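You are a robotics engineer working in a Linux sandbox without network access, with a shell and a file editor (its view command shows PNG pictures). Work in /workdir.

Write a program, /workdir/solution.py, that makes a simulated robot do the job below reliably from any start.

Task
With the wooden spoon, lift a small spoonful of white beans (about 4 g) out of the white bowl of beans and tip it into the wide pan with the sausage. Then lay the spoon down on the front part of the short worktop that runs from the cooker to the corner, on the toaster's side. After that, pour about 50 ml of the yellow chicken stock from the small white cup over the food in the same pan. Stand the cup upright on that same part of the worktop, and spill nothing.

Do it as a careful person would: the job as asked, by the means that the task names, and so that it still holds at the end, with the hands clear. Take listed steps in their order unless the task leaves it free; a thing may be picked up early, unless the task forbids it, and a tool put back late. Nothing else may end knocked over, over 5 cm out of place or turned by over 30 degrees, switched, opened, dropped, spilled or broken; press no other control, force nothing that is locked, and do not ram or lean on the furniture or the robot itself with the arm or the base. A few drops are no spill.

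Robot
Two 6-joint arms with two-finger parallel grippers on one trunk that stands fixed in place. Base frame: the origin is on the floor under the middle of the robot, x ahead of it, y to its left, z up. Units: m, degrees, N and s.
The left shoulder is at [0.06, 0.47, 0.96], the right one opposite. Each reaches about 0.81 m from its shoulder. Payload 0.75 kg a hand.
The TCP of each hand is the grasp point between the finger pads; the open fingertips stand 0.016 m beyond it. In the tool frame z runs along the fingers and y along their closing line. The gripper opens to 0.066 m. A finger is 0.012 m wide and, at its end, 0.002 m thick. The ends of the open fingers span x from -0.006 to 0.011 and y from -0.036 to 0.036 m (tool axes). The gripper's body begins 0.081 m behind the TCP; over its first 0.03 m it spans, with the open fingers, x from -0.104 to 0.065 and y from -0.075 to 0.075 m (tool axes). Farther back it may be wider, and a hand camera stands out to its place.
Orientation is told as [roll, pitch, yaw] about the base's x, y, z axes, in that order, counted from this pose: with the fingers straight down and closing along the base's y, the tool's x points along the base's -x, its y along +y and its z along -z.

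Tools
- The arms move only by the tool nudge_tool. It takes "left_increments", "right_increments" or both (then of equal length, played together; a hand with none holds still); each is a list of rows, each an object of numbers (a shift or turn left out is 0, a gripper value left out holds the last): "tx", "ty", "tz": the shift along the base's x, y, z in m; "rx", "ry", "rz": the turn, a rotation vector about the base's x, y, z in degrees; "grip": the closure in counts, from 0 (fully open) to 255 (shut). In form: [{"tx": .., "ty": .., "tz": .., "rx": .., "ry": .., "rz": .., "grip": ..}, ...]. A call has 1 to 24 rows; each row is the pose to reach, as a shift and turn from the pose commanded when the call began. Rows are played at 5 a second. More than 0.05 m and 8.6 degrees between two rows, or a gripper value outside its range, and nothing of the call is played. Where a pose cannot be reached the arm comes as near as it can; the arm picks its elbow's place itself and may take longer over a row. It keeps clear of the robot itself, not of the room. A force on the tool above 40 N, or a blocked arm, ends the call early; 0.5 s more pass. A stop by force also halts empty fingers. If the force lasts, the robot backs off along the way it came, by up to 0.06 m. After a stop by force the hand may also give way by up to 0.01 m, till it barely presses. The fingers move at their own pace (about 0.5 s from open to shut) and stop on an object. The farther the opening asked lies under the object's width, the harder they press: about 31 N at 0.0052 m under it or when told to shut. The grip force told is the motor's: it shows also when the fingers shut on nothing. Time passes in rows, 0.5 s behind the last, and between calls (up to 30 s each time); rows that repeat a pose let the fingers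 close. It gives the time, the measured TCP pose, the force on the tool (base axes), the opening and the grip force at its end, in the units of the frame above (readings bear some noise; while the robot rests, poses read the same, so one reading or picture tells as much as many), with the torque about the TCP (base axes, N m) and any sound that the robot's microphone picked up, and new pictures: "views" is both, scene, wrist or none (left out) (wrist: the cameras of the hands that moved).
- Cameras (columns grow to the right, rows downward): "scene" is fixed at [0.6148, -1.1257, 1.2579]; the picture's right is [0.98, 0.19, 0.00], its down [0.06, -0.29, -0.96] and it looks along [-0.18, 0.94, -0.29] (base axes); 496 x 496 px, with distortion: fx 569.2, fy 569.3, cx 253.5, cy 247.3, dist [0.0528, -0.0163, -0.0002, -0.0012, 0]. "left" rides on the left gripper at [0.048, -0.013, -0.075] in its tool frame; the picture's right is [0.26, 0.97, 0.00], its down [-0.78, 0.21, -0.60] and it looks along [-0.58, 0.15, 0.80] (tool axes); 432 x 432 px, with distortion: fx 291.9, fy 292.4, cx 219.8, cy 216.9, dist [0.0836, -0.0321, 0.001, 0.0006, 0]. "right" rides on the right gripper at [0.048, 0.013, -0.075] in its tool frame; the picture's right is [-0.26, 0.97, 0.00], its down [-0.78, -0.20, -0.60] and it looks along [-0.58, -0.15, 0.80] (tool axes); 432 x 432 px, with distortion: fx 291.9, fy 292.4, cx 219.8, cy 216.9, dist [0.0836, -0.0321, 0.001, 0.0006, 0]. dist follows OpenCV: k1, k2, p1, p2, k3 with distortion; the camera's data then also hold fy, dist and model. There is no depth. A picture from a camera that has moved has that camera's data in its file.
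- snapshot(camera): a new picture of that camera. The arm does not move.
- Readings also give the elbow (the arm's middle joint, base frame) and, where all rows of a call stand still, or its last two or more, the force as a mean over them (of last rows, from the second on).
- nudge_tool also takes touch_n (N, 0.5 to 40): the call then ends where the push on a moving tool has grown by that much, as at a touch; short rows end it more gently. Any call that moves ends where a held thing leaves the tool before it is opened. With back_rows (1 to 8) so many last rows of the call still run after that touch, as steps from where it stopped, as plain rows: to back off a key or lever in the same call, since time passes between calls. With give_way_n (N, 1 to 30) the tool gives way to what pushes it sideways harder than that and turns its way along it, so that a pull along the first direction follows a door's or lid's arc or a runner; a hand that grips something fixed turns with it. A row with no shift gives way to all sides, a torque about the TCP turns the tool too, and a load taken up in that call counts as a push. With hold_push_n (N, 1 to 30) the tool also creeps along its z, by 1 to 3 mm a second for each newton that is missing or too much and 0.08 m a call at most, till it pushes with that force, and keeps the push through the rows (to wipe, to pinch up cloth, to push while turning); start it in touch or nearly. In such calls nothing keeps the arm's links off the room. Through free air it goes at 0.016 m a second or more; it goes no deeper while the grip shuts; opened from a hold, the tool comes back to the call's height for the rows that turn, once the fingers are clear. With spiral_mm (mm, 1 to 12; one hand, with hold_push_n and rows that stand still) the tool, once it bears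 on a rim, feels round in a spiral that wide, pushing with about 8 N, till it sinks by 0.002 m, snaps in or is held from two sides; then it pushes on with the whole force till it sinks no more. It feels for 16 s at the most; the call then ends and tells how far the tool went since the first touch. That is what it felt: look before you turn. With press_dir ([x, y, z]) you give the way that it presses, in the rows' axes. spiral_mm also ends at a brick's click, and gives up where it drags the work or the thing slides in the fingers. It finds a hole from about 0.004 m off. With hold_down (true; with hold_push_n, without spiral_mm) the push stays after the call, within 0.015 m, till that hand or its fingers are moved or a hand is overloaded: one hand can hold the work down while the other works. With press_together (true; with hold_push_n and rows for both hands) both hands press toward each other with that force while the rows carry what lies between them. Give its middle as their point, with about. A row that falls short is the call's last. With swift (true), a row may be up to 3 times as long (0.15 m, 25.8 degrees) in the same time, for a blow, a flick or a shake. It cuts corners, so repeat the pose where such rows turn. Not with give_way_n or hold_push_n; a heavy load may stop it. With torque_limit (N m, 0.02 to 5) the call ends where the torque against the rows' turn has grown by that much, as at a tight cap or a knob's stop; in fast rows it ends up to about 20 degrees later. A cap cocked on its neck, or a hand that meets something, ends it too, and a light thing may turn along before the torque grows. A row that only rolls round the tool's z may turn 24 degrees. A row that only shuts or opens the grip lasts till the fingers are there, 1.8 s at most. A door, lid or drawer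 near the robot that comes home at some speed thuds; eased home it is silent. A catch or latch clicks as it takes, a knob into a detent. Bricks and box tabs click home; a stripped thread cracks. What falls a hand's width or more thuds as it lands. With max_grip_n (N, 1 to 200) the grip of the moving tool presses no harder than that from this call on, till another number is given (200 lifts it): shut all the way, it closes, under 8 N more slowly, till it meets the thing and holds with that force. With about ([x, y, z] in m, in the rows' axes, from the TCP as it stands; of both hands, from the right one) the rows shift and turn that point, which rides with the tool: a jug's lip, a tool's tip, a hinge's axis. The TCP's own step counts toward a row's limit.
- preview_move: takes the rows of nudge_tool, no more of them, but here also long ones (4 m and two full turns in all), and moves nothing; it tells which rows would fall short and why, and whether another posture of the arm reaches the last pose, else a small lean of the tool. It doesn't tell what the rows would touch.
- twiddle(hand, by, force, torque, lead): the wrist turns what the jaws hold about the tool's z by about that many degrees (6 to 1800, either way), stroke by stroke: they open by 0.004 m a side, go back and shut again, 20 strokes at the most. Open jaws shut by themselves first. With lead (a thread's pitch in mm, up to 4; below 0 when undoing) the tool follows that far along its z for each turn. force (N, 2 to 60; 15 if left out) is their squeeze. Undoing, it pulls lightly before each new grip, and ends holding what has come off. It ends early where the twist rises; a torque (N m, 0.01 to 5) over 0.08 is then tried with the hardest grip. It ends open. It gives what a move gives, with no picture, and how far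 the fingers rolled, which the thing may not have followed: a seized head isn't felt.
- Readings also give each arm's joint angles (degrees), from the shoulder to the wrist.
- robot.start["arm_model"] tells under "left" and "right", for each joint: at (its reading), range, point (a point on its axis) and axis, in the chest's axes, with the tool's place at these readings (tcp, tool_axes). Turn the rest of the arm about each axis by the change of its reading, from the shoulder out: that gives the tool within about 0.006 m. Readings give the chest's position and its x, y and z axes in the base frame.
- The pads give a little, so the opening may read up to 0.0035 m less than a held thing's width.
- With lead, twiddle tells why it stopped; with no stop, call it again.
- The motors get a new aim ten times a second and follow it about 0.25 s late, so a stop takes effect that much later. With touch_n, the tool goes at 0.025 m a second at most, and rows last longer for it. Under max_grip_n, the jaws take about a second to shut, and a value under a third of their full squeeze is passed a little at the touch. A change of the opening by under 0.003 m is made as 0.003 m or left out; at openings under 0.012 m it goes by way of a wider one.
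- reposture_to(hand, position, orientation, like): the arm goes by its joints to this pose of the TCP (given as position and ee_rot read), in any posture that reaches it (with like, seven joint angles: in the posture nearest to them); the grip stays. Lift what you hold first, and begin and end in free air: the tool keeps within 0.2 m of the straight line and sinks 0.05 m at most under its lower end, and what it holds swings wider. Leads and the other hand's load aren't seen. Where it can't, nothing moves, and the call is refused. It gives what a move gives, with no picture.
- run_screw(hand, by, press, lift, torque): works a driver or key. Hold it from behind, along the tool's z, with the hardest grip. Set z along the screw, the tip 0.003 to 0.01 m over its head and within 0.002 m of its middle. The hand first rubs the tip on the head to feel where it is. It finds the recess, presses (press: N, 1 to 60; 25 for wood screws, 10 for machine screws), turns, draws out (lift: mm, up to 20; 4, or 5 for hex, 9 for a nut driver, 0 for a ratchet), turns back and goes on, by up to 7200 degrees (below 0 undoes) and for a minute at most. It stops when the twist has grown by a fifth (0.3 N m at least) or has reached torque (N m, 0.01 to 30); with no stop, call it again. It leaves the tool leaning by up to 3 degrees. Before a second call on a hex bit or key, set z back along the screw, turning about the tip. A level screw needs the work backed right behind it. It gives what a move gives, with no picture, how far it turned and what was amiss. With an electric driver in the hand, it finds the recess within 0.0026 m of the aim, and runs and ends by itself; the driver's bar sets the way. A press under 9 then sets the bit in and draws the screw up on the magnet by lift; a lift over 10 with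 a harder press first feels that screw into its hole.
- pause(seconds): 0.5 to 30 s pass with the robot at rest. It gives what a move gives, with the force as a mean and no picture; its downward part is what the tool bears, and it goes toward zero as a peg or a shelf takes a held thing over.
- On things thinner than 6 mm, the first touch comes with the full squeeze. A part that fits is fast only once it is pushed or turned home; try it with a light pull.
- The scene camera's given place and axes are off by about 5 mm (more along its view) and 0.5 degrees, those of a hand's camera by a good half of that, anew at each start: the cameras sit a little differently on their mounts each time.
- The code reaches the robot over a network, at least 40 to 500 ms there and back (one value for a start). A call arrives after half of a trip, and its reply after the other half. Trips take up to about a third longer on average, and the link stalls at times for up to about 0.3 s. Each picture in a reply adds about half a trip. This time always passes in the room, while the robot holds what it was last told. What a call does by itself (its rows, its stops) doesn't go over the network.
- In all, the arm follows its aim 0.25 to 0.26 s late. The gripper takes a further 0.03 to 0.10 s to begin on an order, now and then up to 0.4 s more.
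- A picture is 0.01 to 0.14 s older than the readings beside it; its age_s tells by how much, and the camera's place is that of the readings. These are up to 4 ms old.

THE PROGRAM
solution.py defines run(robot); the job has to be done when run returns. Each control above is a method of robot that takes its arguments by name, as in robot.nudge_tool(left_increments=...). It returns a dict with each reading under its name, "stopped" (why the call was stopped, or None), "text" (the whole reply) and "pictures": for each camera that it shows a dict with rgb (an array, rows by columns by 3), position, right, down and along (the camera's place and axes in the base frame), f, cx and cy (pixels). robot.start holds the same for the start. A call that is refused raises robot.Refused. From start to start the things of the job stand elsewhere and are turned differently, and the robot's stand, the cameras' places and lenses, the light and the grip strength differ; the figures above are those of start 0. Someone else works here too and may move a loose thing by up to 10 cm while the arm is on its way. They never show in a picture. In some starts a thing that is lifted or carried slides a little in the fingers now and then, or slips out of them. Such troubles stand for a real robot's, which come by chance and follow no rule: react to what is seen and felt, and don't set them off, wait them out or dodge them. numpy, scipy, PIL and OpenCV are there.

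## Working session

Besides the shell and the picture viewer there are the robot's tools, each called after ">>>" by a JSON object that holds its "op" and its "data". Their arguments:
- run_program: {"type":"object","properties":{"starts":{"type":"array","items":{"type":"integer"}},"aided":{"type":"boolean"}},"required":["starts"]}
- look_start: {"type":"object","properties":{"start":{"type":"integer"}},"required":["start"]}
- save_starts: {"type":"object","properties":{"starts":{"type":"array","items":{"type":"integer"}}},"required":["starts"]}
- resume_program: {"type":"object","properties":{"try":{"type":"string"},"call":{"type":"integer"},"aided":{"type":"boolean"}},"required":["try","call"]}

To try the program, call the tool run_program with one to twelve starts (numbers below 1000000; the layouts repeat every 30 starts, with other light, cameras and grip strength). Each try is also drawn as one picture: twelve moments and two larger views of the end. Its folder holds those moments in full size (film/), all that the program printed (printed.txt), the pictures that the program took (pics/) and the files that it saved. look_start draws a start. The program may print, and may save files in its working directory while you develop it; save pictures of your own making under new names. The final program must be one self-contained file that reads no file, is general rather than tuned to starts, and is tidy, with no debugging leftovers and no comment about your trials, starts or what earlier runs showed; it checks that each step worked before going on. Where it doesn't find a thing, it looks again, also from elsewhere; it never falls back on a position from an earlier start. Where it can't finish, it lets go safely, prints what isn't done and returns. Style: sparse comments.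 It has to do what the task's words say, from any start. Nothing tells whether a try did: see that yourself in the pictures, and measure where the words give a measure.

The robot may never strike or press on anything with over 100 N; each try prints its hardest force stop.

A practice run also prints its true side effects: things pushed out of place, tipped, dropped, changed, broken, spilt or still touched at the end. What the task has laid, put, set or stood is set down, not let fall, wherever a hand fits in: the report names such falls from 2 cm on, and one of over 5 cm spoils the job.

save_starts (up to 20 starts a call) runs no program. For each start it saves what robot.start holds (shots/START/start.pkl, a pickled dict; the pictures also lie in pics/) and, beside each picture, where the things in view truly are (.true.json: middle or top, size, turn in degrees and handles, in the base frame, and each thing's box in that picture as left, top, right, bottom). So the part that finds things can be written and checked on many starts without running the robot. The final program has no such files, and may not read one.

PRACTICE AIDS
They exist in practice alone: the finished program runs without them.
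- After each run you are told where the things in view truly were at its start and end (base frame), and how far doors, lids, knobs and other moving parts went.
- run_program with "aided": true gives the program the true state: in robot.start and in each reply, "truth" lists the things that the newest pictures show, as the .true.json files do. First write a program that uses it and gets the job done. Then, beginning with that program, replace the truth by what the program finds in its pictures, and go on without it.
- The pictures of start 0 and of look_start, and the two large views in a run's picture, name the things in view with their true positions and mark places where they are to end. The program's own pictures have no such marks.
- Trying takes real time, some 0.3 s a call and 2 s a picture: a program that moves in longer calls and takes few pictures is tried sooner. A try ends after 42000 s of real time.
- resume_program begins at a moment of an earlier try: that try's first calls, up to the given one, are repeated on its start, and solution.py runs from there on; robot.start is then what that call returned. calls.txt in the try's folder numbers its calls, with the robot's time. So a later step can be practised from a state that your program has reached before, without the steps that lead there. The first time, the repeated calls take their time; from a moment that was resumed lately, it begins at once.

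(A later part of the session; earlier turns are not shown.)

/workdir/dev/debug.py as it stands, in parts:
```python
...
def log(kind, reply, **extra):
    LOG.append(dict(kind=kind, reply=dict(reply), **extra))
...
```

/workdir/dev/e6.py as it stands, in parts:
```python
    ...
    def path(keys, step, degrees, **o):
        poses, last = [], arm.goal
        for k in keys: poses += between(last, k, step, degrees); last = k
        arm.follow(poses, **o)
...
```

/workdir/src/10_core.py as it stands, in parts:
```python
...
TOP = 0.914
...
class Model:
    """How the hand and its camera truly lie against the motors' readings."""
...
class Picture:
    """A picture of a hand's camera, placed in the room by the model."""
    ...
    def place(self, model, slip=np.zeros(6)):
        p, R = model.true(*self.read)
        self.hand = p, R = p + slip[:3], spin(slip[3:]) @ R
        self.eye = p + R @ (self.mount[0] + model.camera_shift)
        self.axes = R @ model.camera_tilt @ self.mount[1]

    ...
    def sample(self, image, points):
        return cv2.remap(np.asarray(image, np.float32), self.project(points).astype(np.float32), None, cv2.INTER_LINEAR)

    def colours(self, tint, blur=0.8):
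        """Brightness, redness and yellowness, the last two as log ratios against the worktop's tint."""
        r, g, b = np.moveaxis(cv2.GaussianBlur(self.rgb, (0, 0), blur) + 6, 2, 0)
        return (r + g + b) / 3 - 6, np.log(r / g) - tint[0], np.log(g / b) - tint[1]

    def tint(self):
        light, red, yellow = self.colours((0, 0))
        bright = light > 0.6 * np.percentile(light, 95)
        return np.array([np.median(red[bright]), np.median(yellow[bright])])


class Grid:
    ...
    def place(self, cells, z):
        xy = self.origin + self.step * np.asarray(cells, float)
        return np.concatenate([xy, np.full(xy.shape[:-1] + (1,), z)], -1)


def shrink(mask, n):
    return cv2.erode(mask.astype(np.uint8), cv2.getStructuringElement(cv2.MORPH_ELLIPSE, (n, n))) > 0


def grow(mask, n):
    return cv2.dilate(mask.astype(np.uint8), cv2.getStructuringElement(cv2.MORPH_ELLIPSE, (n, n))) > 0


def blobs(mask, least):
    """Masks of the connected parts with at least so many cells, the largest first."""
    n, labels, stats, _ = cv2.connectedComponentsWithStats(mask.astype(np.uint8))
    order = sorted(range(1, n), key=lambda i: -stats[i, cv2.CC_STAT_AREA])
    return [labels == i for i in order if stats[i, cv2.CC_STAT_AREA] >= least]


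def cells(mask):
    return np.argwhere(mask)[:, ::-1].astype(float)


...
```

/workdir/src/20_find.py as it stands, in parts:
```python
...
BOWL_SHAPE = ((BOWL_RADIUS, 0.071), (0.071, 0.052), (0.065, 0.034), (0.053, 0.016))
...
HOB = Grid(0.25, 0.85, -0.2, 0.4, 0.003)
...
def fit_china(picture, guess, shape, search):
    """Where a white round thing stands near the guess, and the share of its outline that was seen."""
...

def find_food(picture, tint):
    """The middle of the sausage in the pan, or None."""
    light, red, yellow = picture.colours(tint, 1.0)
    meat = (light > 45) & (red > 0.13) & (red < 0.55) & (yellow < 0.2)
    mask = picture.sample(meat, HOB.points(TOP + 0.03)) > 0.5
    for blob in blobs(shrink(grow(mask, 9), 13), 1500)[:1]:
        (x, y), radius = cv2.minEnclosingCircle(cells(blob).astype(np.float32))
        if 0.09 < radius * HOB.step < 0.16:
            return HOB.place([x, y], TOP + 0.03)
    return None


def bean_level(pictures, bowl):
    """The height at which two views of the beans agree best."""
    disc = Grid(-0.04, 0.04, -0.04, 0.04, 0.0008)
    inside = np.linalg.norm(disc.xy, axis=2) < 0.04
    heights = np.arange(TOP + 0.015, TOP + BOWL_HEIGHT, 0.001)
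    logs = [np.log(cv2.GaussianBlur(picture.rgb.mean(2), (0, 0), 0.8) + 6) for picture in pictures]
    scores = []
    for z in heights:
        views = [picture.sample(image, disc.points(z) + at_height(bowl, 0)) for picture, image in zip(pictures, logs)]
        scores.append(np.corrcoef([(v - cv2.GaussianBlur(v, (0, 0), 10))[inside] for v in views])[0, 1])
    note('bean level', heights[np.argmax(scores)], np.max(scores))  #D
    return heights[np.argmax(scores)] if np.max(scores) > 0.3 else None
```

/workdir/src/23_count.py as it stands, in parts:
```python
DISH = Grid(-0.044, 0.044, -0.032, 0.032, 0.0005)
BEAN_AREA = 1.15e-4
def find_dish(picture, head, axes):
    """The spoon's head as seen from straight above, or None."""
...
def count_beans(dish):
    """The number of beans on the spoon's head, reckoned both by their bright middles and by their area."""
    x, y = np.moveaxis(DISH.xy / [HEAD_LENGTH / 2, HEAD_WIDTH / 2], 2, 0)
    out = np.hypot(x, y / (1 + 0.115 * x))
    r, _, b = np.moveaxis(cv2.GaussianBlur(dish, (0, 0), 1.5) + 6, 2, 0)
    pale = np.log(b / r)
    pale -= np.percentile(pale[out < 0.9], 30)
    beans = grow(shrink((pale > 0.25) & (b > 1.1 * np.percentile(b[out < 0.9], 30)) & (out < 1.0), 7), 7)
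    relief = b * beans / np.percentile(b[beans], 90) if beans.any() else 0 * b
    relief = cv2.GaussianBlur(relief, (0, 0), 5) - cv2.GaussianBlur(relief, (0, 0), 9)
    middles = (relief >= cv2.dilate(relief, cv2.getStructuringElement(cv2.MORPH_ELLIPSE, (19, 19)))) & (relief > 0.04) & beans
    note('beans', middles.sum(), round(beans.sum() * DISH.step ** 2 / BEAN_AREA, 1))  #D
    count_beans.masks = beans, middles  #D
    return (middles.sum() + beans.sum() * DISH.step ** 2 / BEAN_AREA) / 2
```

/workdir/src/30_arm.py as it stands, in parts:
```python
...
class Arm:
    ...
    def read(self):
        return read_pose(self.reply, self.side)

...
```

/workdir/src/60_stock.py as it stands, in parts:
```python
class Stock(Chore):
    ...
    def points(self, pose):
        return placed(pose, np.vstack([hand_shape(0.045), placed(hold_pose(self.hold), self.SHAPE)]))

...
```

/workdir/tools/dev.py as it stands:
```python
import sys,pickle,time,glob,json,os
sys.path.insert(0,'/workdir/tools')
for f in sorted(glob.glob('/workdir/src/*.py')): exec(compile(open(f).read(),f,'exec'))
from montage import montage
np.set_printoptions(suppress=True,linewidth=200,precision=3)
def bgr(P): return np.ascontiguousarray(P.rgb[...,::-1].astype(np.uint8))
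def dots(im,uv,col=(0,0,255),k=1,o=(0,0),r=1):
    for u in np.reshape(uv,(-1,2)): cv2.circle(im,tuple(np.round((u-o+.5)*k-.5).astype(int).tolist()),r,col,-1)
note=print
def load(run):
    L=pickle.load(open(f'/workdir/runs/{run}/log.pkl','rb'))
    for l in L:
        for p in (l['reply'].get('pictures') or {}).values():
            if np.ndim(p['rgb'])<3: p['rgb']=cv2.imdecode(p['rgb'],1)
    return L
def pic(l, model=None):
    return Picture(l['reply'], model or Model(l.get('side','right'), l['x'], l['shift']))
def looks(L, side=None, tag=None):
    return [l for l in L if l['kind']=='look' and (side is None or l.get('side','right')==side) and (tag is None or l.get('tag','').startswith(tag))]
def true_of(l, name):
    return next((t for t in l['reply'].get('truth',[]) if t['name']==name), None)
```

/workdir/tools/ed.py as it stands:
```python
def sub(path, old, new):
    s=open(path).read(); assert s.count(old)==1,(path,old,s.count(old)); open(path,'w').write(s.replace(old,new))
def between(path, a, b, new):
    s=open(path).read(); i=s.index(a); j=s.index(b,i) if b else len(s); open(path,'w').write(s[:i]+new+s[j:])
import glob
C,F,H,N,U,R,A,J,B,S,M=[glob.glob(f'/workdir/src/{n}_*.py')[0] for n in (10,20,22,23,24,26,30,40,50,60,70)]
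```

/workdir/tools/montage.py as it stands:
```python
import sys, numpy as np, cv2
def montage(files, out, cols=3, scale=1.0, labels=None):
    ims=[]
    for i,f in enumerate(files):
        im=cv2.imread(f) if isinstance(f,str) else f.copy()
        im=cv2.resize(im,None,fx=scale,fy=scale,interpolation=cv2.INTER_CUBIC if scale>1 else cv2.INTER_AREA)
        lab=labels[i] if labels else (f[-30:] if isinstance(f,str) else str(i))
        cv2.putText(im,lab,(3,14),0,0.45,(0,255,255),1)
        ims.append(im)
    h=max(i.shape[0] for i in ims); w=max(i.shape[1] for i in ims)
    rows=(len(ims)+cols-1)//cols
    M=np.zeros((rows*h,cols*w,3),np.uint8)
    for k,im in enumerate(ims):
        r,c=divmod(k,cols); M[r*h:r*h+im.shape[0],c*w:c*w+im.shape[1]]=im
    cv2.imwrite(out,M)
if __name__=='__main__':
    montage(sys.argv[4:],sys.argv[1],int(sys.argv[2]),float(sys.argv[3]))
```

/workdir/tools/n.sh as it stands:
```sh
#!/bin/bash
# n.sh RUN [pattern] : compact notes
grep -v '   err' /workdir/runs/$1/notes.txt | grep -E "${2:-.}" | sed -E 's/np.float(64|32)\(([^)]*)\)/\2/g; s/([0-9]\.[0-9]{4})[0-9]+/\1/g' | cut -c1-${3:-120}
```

View /workdir/runs/025_start34/film.png

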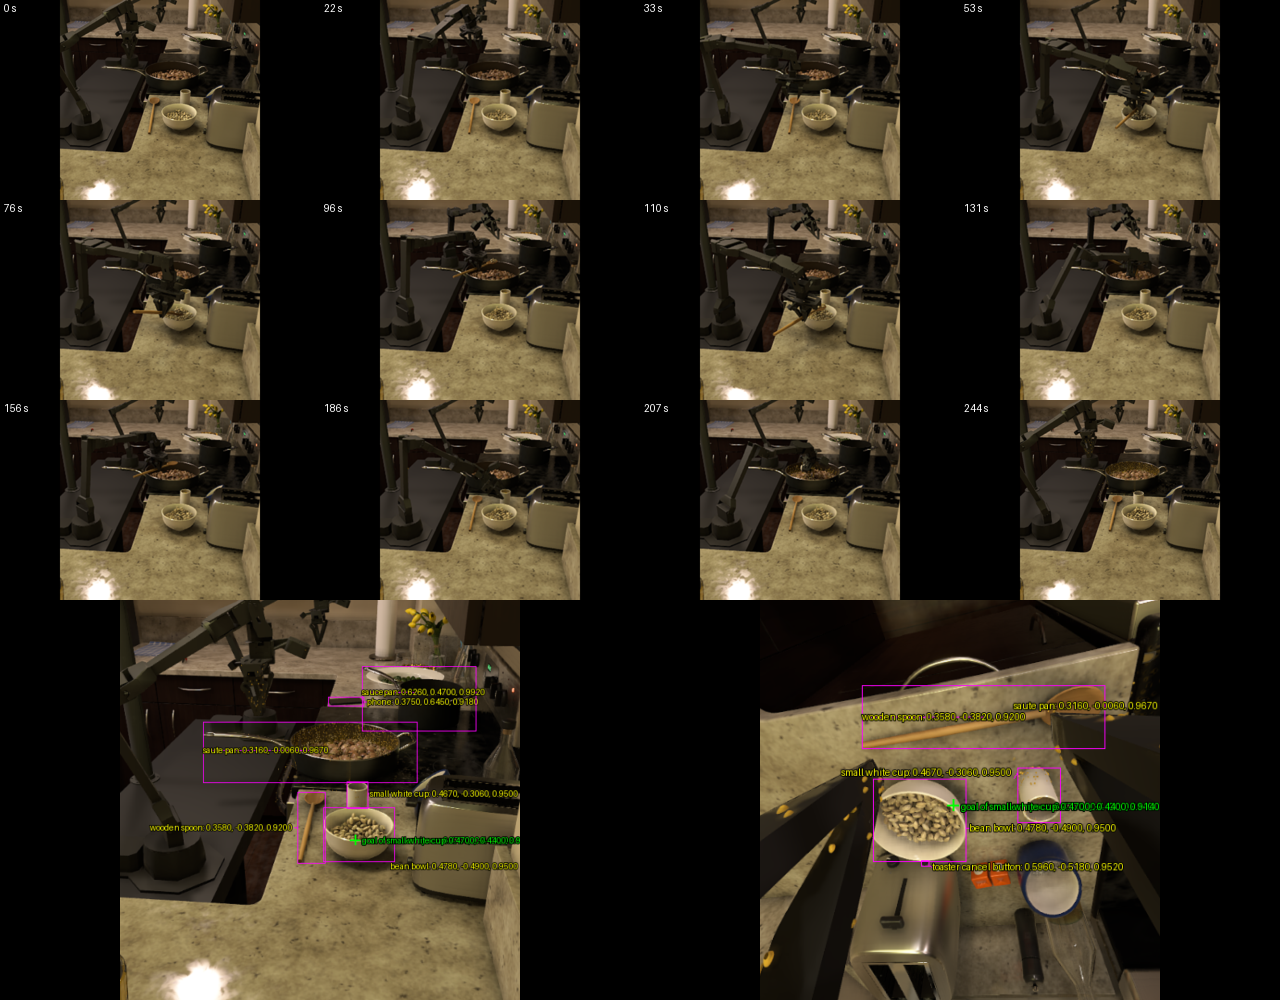

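```bash
cd /workdir; for r in runs/016_* runs/019_* runs/023_* runs/025_*; do echo $r $(stat -c %y $r/solution.py | cut -c9-16) $(stat -c %y $r/notes.txt | cut -c9-16) $(tail -1 $r/calls.txt | cut -c1-40); done; ls runs/025_start34/film; ls -la --time-style=full-iso runs/025_start34/pics/*.png | awk '{print substr($7,1,5), substr($9,23,3)}' | tr '\n' ' '; sed -n '120,140p' runs/025_start34/calls.txt | tr '\n' ';'
```

```text
runs/016_start0 03 13:53 03 13:57 37 57.6 s nudge_tool
runs/016_start14 03 13:53 03 13:56 45 61.3 s nudge_tool
runs/016_start3 03 13:53 03 13:56 37 54.0 s nudge_tool
runs/016_start4 03 13:53 03 15:00 73 113.8 s snapshot
runs/016_start7 03 13:54 03 15:22 83 119.8 s snapshot
runs/019_start0 03 16:11 03 16:14 67 104.3 s nudge_tool
runs/019_start22 03 16:11 03 16:24 231 414.1 s nudge_tool
runs/019_start4 03 16:11 03 16:25 217 435.9 s nudge_tool
runs/023_start0 03 17:31 03 17:33 38 50.3 s nudge_tool
runs/023_start10 03 17:31 03 17:39 131 231.6 s snapshot
runs/023_start3 03 17:31 03 17:36 88 143.1 s snapshot
runs/023_start7 03 17:31 03 17:49 287 565.5 s nudge_tool
runs/025_start34 03 21:22 03 22:18 166 244.5 s nudge_tool
00_0s.png
01_22s.png
02_33s.png
03_53s.png
04_76s.png
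05_96s.png
06_110s.png
07_131s.png
08_156s.png
09_186s.png
10_207s.png
11_244s.png
00:00 000 00:00 000 00:00 000 00:00 002 00:00 004 00:00 006 00:00 009 00:00 011 00:00 014 00:00 016 00:00 019 00:00 021 00:00 023 00:00 026 00:00 028 00:00 030 00:00 032 00:00 035 00:00 037 00:00 043 00:00 045 00:00 048 00:00 059 00:00 063 00:00 069 00:00 081 00:00 083 00:00 087 00:00 098 00:00 099 00:00 107 00:00 108 00:00 115 00:00 116 00:00 120 00:00 123 00:00 133 00:00 136 00:00 138 00:00 140 00:00 142 00:00 145 00:00 149 00:00 151 00:00 153 00:00 156 00:00 157 00:00 159 00:00 161 00:00 164 00:00 168 00:00 172 00:00 174 00:00 176 00:00 182 00:00 184 00:00 186 00:00 188 00:00 190 00:00 192 120 183.6 s nudge_tool;121 183.7 s snapshot;122 185.5 s nudge_tool;123 186.7 s nudge_tool;124 186.7 s snapshot;125 188.2 s nudge_tool;126 188.3 s snapshot;127 190.9 s nudge_tool;128 190.9 s snapshot;129 195.7 s nudge_tool;130 195.8 s snapshot;131 196.4 s snapshot;132 200.3 s nudge_tool;133 200.3 s snapshot;134 204.7 s nudge_tool;135 204.8 s snapshot;136 207.2 s nudge_tool;137 207.2 s snapshot;138 209.4 s pause;139 212.4 s nudge_tool;140 213.5 s nudge_tool;
```

```bash
cd /workdir && cat > /tmp/a.py <<'EOF'
exec(open('/workdir/tools/dev.py').read())
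L=load('025_start34')
ls=looks(L,tag='held')
ims=[bgr(pic(l)) for l in ls[3:8]]; lab=[str(l['reply']['clock']) for l in ls[3:8]]
for f in ('10_207s','11_244s'):
    im=cv2.imread(f'/workdir/runs/025_start34/film/{f}.png'); print(im.shape); h,w=im.shape[:2]
    ims.append(cv2.resize(im[int(h*.15):int(h*.55),int(w*.35):int(w*.75)],(432,432),interpolation=cv2.INTER_CUBIC)); lab.append(f)
montage(ims[1:],'/workdir/view/a.png',3,0.9,lab[1:])
EOF
python3 /tmp/a.py
```

```text
(400, 640, 3)
(400, 640, 3)
```

View /workdir/view/a.png

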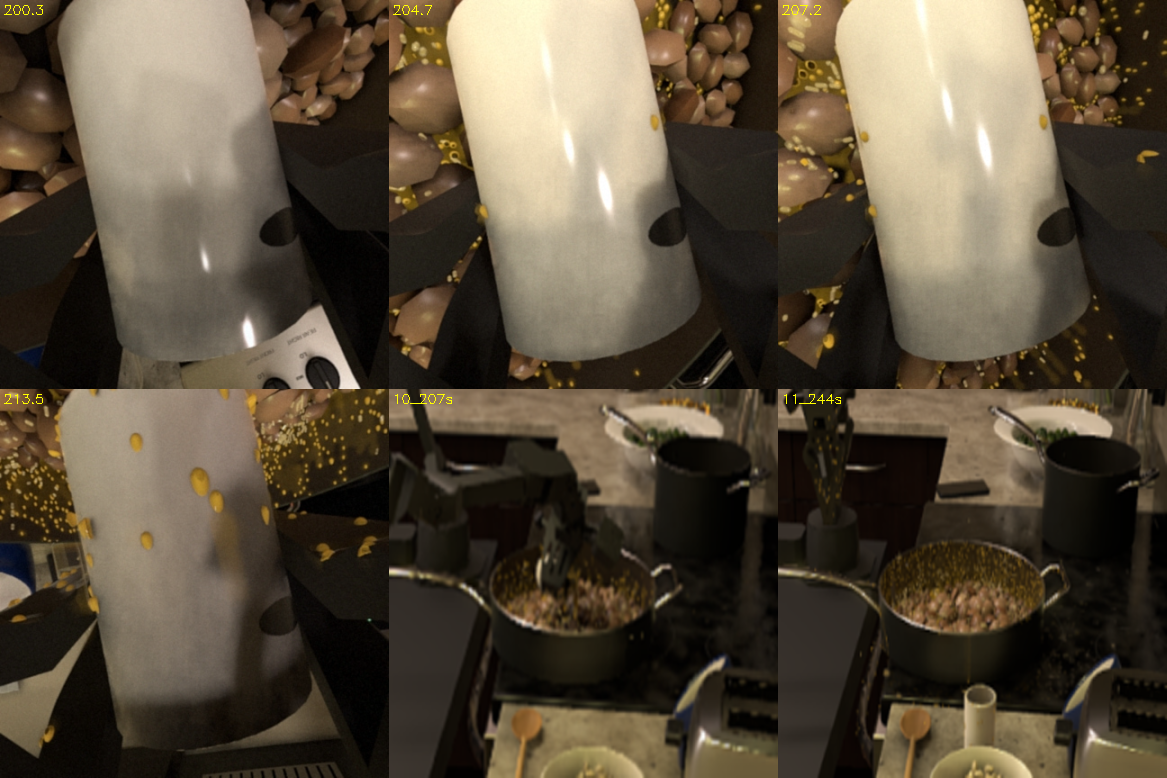

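```bash
cd /workdir && cat runs/016_start4/printed.txt runs/016_start7/printed.txt; for r in 016_start4 016_start7; do tools/n.sh $r 'PLAN|GAUGE|RESULT'; done; cat > /tmp/a.py <<'EOF'
exec(open('/workdir/tools/dev.py').read())
L=load('025_start34')
ls=[l for l in looks(L) if l['reply']['clock']>214]
print([(l.get('tag'),l['reply']['clock']) for l in ls])
ims=[bgr(pic(l)) for l in (ls[0],ls[3],ls[5])]; lab=[str(l['reply']['clock']) for l in (ls[0],ls[3],ls[5])]
for run in ('016_start4','016_start7'):
    L=load(run); ls=looks(L,tag='pour'); print(run,[l['reply']['clock'] for l in looks(L,tag='held')], L[-1]['reply']['clock'])
    for l in (ls[-3:-1] if run[-1]=='4' else ls[-1:]): ims.append(cv2.resize(bgr(pic(l))[40:340,66:366],(432,432),interpolation=cv2.INTER_CUBIC)); lab.append(run)
montage(ims,'/workdir/view/a.png',3,0.95,lab)
print(L[-1]['reply']['text'][-600:])
print([ {k:v for k,v in t.items() if k not in ('box','handles')} for t in ls[-1]['reply']['truth'] if t['name'] in ('saute pan','small white cup')])
EOF
python3 /tmp/a.py
```

```text
{'extra': 0, 'rate': 2.0}
{'extra': 0, 'rate': 2.0}
[23] GAUGE [0.0140, 0.0152]
[34] PLAN final 68.4223 off 0.0 heading -50.0 [1.012, 1.0, 0.985]
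[72] GAUGE [0.0445, 0.0446]
[72] RESULT 44.2905
[23] GAUGE [0.0169, 0.0170]
[35] PLAN final 70.3496 off 0.0150 heading -10.0 [1.012, 1.0, 0.987]
[82] GAUGE [0.0481, 0.0531]
[82] RESULT 49.7941
[('held', 219.4), ('held', 221.7), ('held', 223.5), ('cup', 232.4), ('cup', 234.1), ('cup', 235.9), ('cup', 237.9), ('gauge', 239.2), ('cup', 240.8)]
016_start4 [51.8, 55.2, 60.7, 60.7, 67.8, 74.7, 78.3, 86.9, 93.7, 96.5, 99.8] 113.5
016_start7 [47.5, 50.7, 56.7, 56.7, 62.3, 67.5, 70.6, 78.1, 84.9, 87.5, 91.5] 119.6
taken
[{'name': 'saute pan', 'centre': [0.405, 0.054, 0.967], 'size': [0.62, 0.317, 0.098], 'yaw': -154.0, 'tilt': 0, 'foot_top_z': [0.918, 1.016]}, {'name': 'small white cup', 'centre': [0.458, 0.096, 0.999], 'size': [0.05, 0.049, 0.072], 'yaw': -116.0, 'tilt': 70, 'foot_top_z': [0.957, 1.042]}]
```

View /workdir/view/a.png

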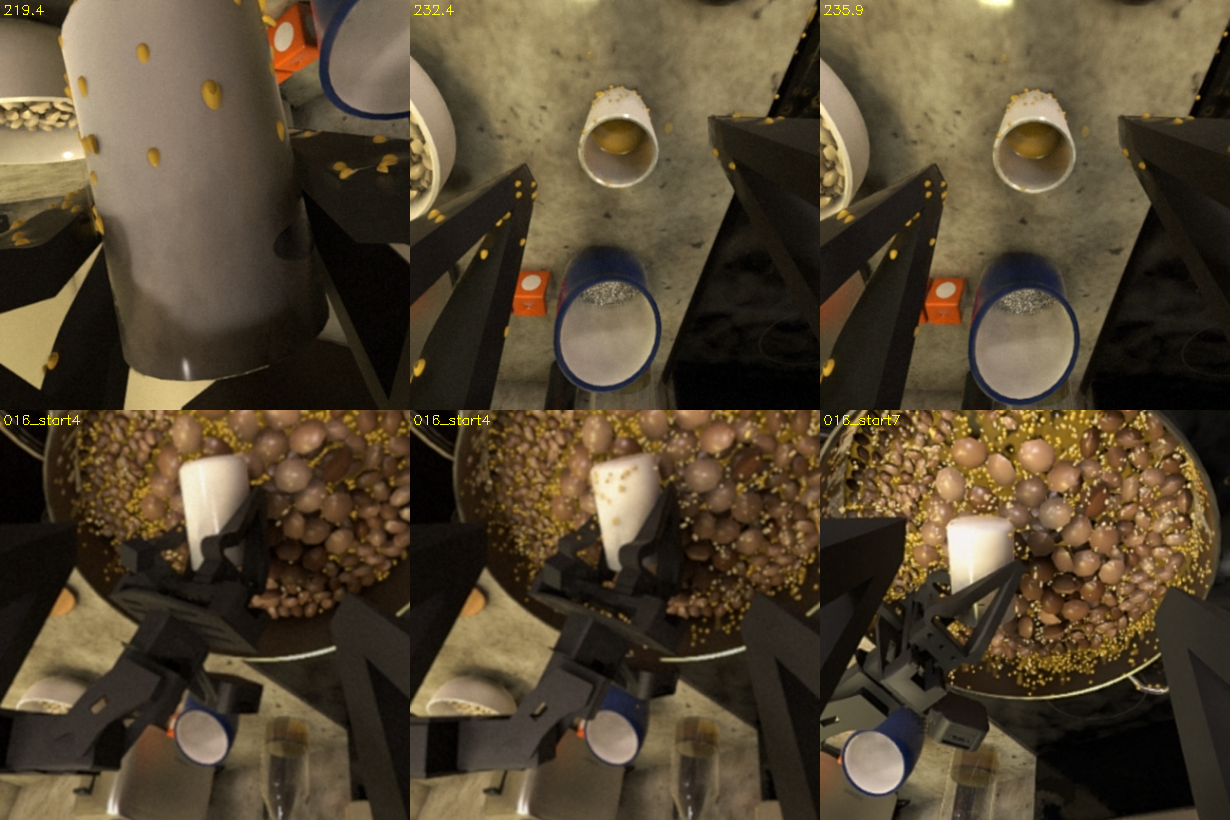

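```bash
cd /workdir && sed -n '129,166p' runs/025_start34/calls.txt | awk '{printf "%s:%s%s ", $1,$2,substr($4,1,1)}'; echo; awk -F'[][]' '$2>=121' runs/025_start34/notes.txt | sed -E 's/np.float(64|32)\(([^)]*)\)/\2/g; s/([0-9]\.[0-9]{4})[0-9]+/\1/g; s/ +/ /g' | cut -c1-130
```

```text
129:195.7n 130:195.8s 131:196.4s 132:200.3n 133:200.3s 134:204.7n 135:204.8s 136:207.2n 137:207.2s 138:209.4p 139:212.4n 140:213.5n 141:213.6s 142:215.0n 143:219.4n 144:219.5s 145:221.7n 146:221.8s 147:223.5n 148:223.5s 149:225.5n 150:226.9n 151:229.1n 152:232.4n 153:232.5s 154:234.1n 155:234.2s 156:235.9n 157:235.9s 158:237.9n 159:238.0s 160:239.2n 161:239.2s 162:240.8n 163:240.9s 164:241.8n 165:243.7n 166:244.5n 
[121] err [ 1. 0.1 -0.9] [ 0. -0.1 -0.1] [-14.5, -6.0, 0.0] 0.0428
[122] hold [-0.0015 -0.0007 0.0026 56.0115 -0.8718] 0.65
[122] TRUE held 188.2 w 0.0428 d [ 16.2 10.2 -14.1] tilt 0 [0.914, 0.986] [0.499, -0.282, 0.95]
[122] PLAN final 69.9922 off 0.0 heading -50.0 [1.012, 1.0, 0.985]
[123] err [ 0.9 0.8 -6.4] [ 0. 0.6 -0.3] [0.5, -0.7, -11.3] 0.0428
[124] hold [-0.0009 -0.0007 0.0029 55.3245 -0.3838] 0.725
[124] TRUE held 190.9 w 0.0428 d [ 16.3 11.4 -14. ] tilt 1 [1.004, 1.077] [0.499, -0.28, 1.04]
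[125] err [-2.6 1.6 -2.8] [-0.2 0.6 0.5] [-8.9, -23.6, -7.5] 0.0428
[126] hold [-0.0015 -0.0007 0.0024 56.115 0.0688] 0.6125
[126] TRUE held 195.7 w 0.0428 d [ 18.6 9.4 -14.6] tilt 1 [1.006, 1.078] [0.392, 0.004, 1.042]
[127] hold [-0.0009 -0.0003 0.0032 55.1521 -0.3138] 0.7125
[127] TRUE held 195.7 w 0.0428 d [ 17.8 10.4 -15.2] tilt 1 [1.006, 1.079] [0.392, 0.005, 1.043]
[128] err [ 2.2 1. -2.5] [-0.3 -0.3 0.2] [3.2, 7.4, -4.2] 0.0422
[129] hold [-0.0035 -0.0002 0.0028 54.3529 -0.015 ] 0.6875
[129] TRUE held 200.3 w 0.0422 d [ 23.4 7.8 -11.1] tilt 30 [0.944, 1.038] [0.388, 0.02, 0.991]
[130] err [-0.5 -0.7 2.3] [ 0.1 -0.3 0.1] [4.2, 5.6, 5.3] 0.0422
[131] hold [-0.0034 -0.0002 0.0029 54.1882 -0.087 ] 0.75
[131] TRUE held 204.7 w 0.0422 d [23.5 4.1 -5.8] tilt 60 [0.945, 1.037] [0.383, 0.02, 0.991]
[132] err [0.5 0.1 3.5] [ 0.3 -0.4 0.1] [-18.4, -16.9, -6.4] 0.0422
[133] hold [-0.0038 -0.0007 0.0029 54.0981 -0.0707] 0.7
[133] TRUE held 207.2 w 0.0422 d [22.7 3.2 -4.9] tilt 70 [0.953, 1.038] [0.385, 0.02, 0.996]
[134] err [-0.7 0.2 -2. ] [ 0. 0.8 -0. ] [2.6, 2.5, 4.6] 0.0422
[135] err [ -1.9 -0.5 -11.6] [-0.7 0.3 -0.3] [0.1, -2.4, -9.6] 0.0422
[136] hold [-0.0038 -0.0009 0.0025 54.5877 -0.1964] 0.6375
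[136] TRUE held 213.5 w 0.0422 d [ 20.1 9.6 -16.9] tilt 1 [0.996, 1.069] [0.392, 0.002, 1.033]
[137] err [-1.8 0.3 -2.7] [-0.3 -0. 0.2] [0.0, -0.6, -10.8] 0.0422
[137] stance 0.02 [ 0.469 -0.316 0.914] -64 [-0.0035 -0.0002 0.0028 54.3529 0. ]
[138] err [ 2.7 -0.9 8.5] [ 0.2 -0.2 0. ] [15.3, 12.5, -0.8] 0.0422
[139] hold [-0.004 -0.0005 0.0022 55.3149 0.2805] 0.5875
[139] TRUE held 219.4 w 0.0422 d [ 19.9 6.5 -19.7] tilt 0 [1.019, 1.091] [0.47, -0.306, 1.055]
[140] err [ 1.1 -1.4 3.7] [ 0.6 -0.5 -0.6] [2.4, 4.0, 5.1] 0.0422
[141] hold [-0.0032 -0.0008 0.0025 54.1428 -0.0447] 0.6375
[141] TRUE held 221.7 w 0.0422 d [ 20.9 5.5 -18.9] tilt 1 [0.945, 1.018] [0.468, -0.307, 0.981]
[142] err [ 0.8 -0.3 1.8] [ 0.1 0.1 -0.4] [2.8, 2.8, 5.0] 0.0422
[143] hold [-0.0031 -0.0005 0.0029 53.6684 0.2005] 0.7
[143] TRUE held 223.5 w 0.0422 d [ 19.9 5.9 -19.2] tilt 0 [0.922, 0.994] [0.468, -0.306, 0.958]
[144] err [0. 0. 3.] [-0.3 -0.6 0.5] [0.2, 0.5, 6.5] 0.0422
[144] TRUE down 225.5 w 0.0422 d [ 19.8 5.9 -19.3] tilt 0 [0.914, 0.986] [0.467, -0.306, 0.95]
[145] err [-0.3 -0. 0.9] [-0.2 -0.3 0.4] [0.2, 0.4, 4.8] 0.066
[145] TRUE free 226.9 w 0.066 d [ 18. 6.1 -20.2] tilt 0 [0.914, 0.986] [0.467, -0.306, 0.95]
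[146] err [-1.1 0.2 -0.2] [-0.2 -0.3 0.1] [-0.5, 0.0, -9.2] 0.066
[147] err [ 0.8 -0.1 2.8] [ 0.9 -0.5 0.1] [-18.6, -5.1, -10.9] 0.066
[148] cup None
[149] err [-0.4 1. 0. ] [-0.2 -0.3 0.6] [-15.9, -7.8, -12.4] 0.066
[150] cup [ 0.4694 -0.3178 0.914 ]
[151] err [ 2.5 -0.2 -3.4] [-0. 0.4 -0.6] [19.4, 8.2, 8.4] 0.066
[152] cup None
[153] err [-0.8 -0.3 -2. ] [-0.1 0.2 0.4] [-11.0, -5.5, -10.6] 0.066
[154] cup [ 0.4694 -0.3185 0.914 ]
[154] headroom 0.0530 [ 0.4686 -0.3187 0.0494] 0.9833
[155] err [-1.2 -0.8 3.6] [ 0.1 -0.8 -0.2] [-22.8, -6.3, -11.9] 0.066
[156] headroom 0.066 [ 0.4694 -0.3184 0.0494] 0.8833
[156] GAUGE [0.0493, 0.0493]
[156] RESULT 48.5274
[157] err [ 2.5 0.8 -1.1] [ 0.1 0.5 -0.5] [21.0, 8.1, 8.6] 0.066
[158] cup [ 0.4699 -0.3188 0.914 ]
[159] err [-0.1 -0.5 0. ] [-0. 0.2 0.3] [20.7, 7.6, 8.1] 0.066
[160] err [-1.8 -0.7 6.4] [ 0.6 -1.2 0.1] [9.7, 3.4, 11.1] 0.066
[161] err [-8. 2.7 0.8] [ 0.5 -1.1 0.7] [-7.8, 0.3, -11.8] 0.066
```

```bash
cd /workdir && cat > tools/cnt.py <<'EOF'
exec(open('/workdir/tools/dev.py').read())
import sys
ims=[];lab=[];N=[];note=lambda *a:N.append(a)
mode=sys.argv[1]
for run in sys.argv[2:]:
    if not os.path.exists(f'/workdir/runs/{run}/log.pkl'): continue
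    L=load(run); got=[]
    for l in looks(L,tag='count'):
        d=find_dish(pic(l),l['head'],l['R'])
        if d is None: got.append((cv2.resize(bgr(pic(l)),(176,128)),run[9:]+' none',9)); continue
        c=count_beans(d); im=np.ascontiguousarray(np.clip(d[...,::-1]*235/np.percentile(d,99.7),0,255)).astype(np.uint8); b,m=count_beans.masks
        if 'm' in mode: im[b&~shrink(b,3)]=(255,0,0)
        dots(im,cells(m),r=1)
        got.append((im,f"{run[9:]} {N[-1][1]}/{N[-1][2]}={c:.1f}",c))
    if 'z' not in mode: got=[g for g in got if g[2]>0.3]
    if 'l' in mode: got=got[-1:]
    ims+=[g[0] for g in got]; lab+=[g[1] for g in got]
montage(ims,'/workdir/view/a.png',min(8,len(ims)),1.0,lab)
EOF
python3 tools/cnt.py mz 025_start34
cat > /tmp/a.py <<'EOF'
exec(open('/workdir/tools/dev.py').read())
L=load('025_start34'); tint=Picture(L[0]['reply'],Model('right')).tint()
ims=[]
for l in looks(L,tag='seat'):
    P=pic(l)
    if l['at'] in('shed','reseat','scoop'):
        print(l['at'],[(np.round((f-l['bowl'])[:2]*1000),round(s,2)) for d in (0*X,0.06*X,-0.06*Y) for f,s in [fit_china(P,l['bowl']+d,BOWL_SHAPE,0.012)]])
    if l['at']=='count':
        f=find_food(P,tint); print('pan right',None if f is None else f-l['pan'])
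    if l['at'] in ('shed','count') and len(ims)<2: ims.append(bgr(P))
for l in looks(L,tag='count'):
    P=pic(l); f=find_food(P,tint); print('pan left',None if f is None else f-l['pan'])
ims.append(bgr(P))
montage(ims,'/workdir/view/b.png',3,0.7)
EOF
python3 /tmp/a.py
```

```text
reseat [(array([0., 0.]), np.float64(0.22)), (array([53.,  2.]), np.float64(0.06)), (array([ -7., -53.]), np.float64(0.02))]
reseat [(array([1., 1.]), np.float64(0.19)), (array([59., -9.]), np.float64(0.03)), (array([ -8., -53.]), np.float64(0.0))]
scoop [(array([-9., -1.]), np.float64(0.06)), (array([62., -5.]), np.float64(0.02)), (array([  9., -58.]), np.float64(0.06))]
shed [(array([ 16., -10.]), np.float64(0.03)), (array([ 69., -13.]), np.float64(0.04)), (array([ -7., -61.]), np.float64(0.04))]
pan right [-0.015 -0.029  0.   ]
shed [(array([-1., -3.]), np.float64(0.16)), (array([58., -7.]), np.float64(0.06)), (array([-10., -49.]), np.float64(0.02))]
pan right [-0.02  -0.031  0.   ]
pan right [-0.023 -0.037  0.   ]
pan right [-0.017 -0.037  0.   ]
pan left None
pan left None
pan left None
pan left None
```

View /workdir/view/a.png

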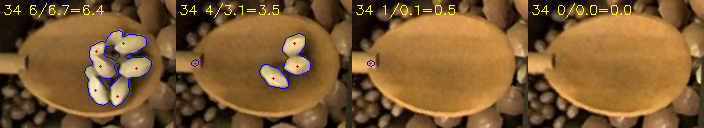

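View /workdir/view/b.png

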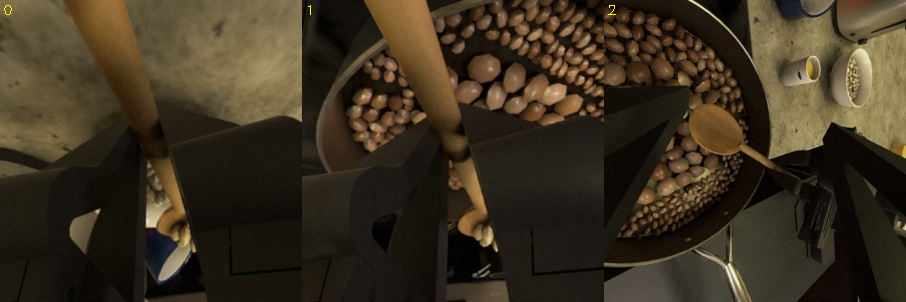

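```bash
cd /workdir && python3 - <<'EOF'
exec(open('/workdir/tools/ed.py').read())
between(F,'def find_food(','def bean_level(','''def food(picture, tint):
    """Where on the hob the picture shows sausage."""
    light, red, yellow = picture.colours(tint, 1.0)
    return picture.sample((light > 45) & (red > 0.13) & (red < 0.55) & (yellow < 0.2), HOB.points(TOP + 0.03)) > 0.5


def find_food(picture, tint):
    """The middle of the sausage in the pan, or None."""
    for blob in blobs(shrink(grow(food(picture, tint), 9), 13), 1500)[:1]:
        (x, y), radius = cv2.minEnclosingCircle(cells(blob).astype(np.float32))
        if 0.09 < radius * HOB.step < 0.16:
            return HOB.place([x, y], TOP + 0.03)
    return None


def food_shift(whole, part):
    """How far the pan has clearly moved between a picture of all the food and a later one of a part."""
    before = np.pad(cv2.blur(whole.astype(np.float32), (3, 3)), 40)
    score = cv2.matchTemplate(before, part.astype(np.float32), cv2.TM_CCORR) / (part.sum() + 100)
    _, best, _, cell = cv2.minMaxLoc(score)
    note('food', part.sum(), round(best, 2), round(score[35:46, 35:46].max(), 2), 40 - np.array(cell))  #D
    return np.r_[40 - np.array(cell), 0] * HOB.step * (best > score[35:46, 35:46].max() + 0.1)


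''')
sub(N,"(out < 1.0), 7), 7)\n","(out < 1.0) & (x > -0.8), 7), 7)\n    beans = np.any([np.zeros_like(beans), *blobs(beans, 0.35 * BEAN_AREA / DISH.step ** 2)], 0)\n")
EOF
cat > /tmp/a.py <<'EOF'
exec(open('/workdir/tools/dev.py').read())
for run in ('025_start34','016_start4','016_start7'):
  L=load(run); tint=Picture(L[0]['reply'],Model('right')).tint()
  whole=food(pic(looks(L,tag='pan')[0]),tint)
  ls=[l for l in looks(L,tag='seat') if l['at']=='count'][:2]+looks(L,tag='held')[2:3]
  for l in ls:
    part=food(pic(l),tint); print(run,l['tag'])
    for sh in ((0,0),(15,0),(-15,0),(0,20)): food_shift(np.roll(whole,sh,(1,0)),part)
EOF
python3 /tmp/a.py | tr '\n' ';'
```

```text
025_start34 seat;food 1977 0.52 0.52 [-2 -1];food 1977 0.52 0.36 [-17  -1];food 1977 0.52 0.49 [13 -1];food 1977 0.52 0.35 [ -2 -21];025_start34 seat;food 1911 0.53 0.53 [-2 -1];food 1911 0.53 0.36 [-17  -1];food 1911 0.53 0.5 [13 -1];food 1911 0.53 0.35 [ -2 -21];025_start34 held;food 324 0.66 0.66 [-1  1];food 324 0.66 0.6 [-16   1];food 324 0.66 0.46 [14  1];food 324 0.66 0.48 [ -1 -19];016_start4 held;food 470 0.66 0.66 [-1  2];food 470 0.66 0.64 [-16   2];food 470 0.66 0.51 [14  2];food 470 0.66 0.48 [ -1 -18];016_start7 held;food 344 0.68 0.68 [0 0];food 344 0.68 0.61 [-15   0];food 344 0.68 0.51 [15  0];food 344 0.68 0.6 [  0 -20];
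```

```bash
cd /workdir && python3 - <<'EOF'
exec(open('/workdir/tools/ed.py').read())
between(F,'    before = np.pad(','def bean_level(','''    near = shrink(grow(part, 11), 11)
    pattern = (part - part.sum() / (near.sum() + 1)) * near
    score = cv2.matchTemplate(np.pad(cv2.blur(whole.astype(np.float32), (2, 2)), 40), pattern.astype(np.float32), cv2.TM_CCORR)
    score /= (pattern ** 2).sum() + 30
    _, best, _, cell = cv2.minMaxLoc(score)
    note('food', part.sum(), round(best, 2), round(score[35:46, 35:46].max(), 2), 40 - np.array(cell))  #D
    return np.r_[40 - np.array(cell), 0] * HOB.step * (best > max(0.2, 1.4 * score[35:46, 35:46].max()))


''')
EOF
python3 /tmp/a.py | tr '\n' ';'
```

```text
025_start34 seat;food 1977 0.21 0.21 [-2 -2];food 1977 0.21 0.12 [-17  -2];food 1977 0.21 0.02 [13 -2];food 1977 0.21 0.11 [ -2 -22];025_start34 seat;food 1911 0.2 0.2 [-2 -2];food 1911 0.2 0.12 [-17  -2];food 1911 0.2 0.03 [13 -2];food 1911 0.2 0.11 [ -2 -22];025_start34 held;food 324 0.2 0.08 [ 13 -22];food 324 0.2 0.13 [ -2 -22];food 324 0.2 0.11 [ 28 -22];food 324 0.18 0.16 [9 0];016_start4 held;food 470 0.18 0.06 [0 8];food 470 0.18 0.07 [-15   8];food 470 0.18 0.09 [15  8];food 470 0.18 0.12 [  0 -12];016_start7 held;food 344 0.18 0.13 [-12  37];food 344 0.18 0.06 [-27  37];food 344 0.18 0.14 [ 3 37];food 344 0.18 0.09 [-12  17];
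```

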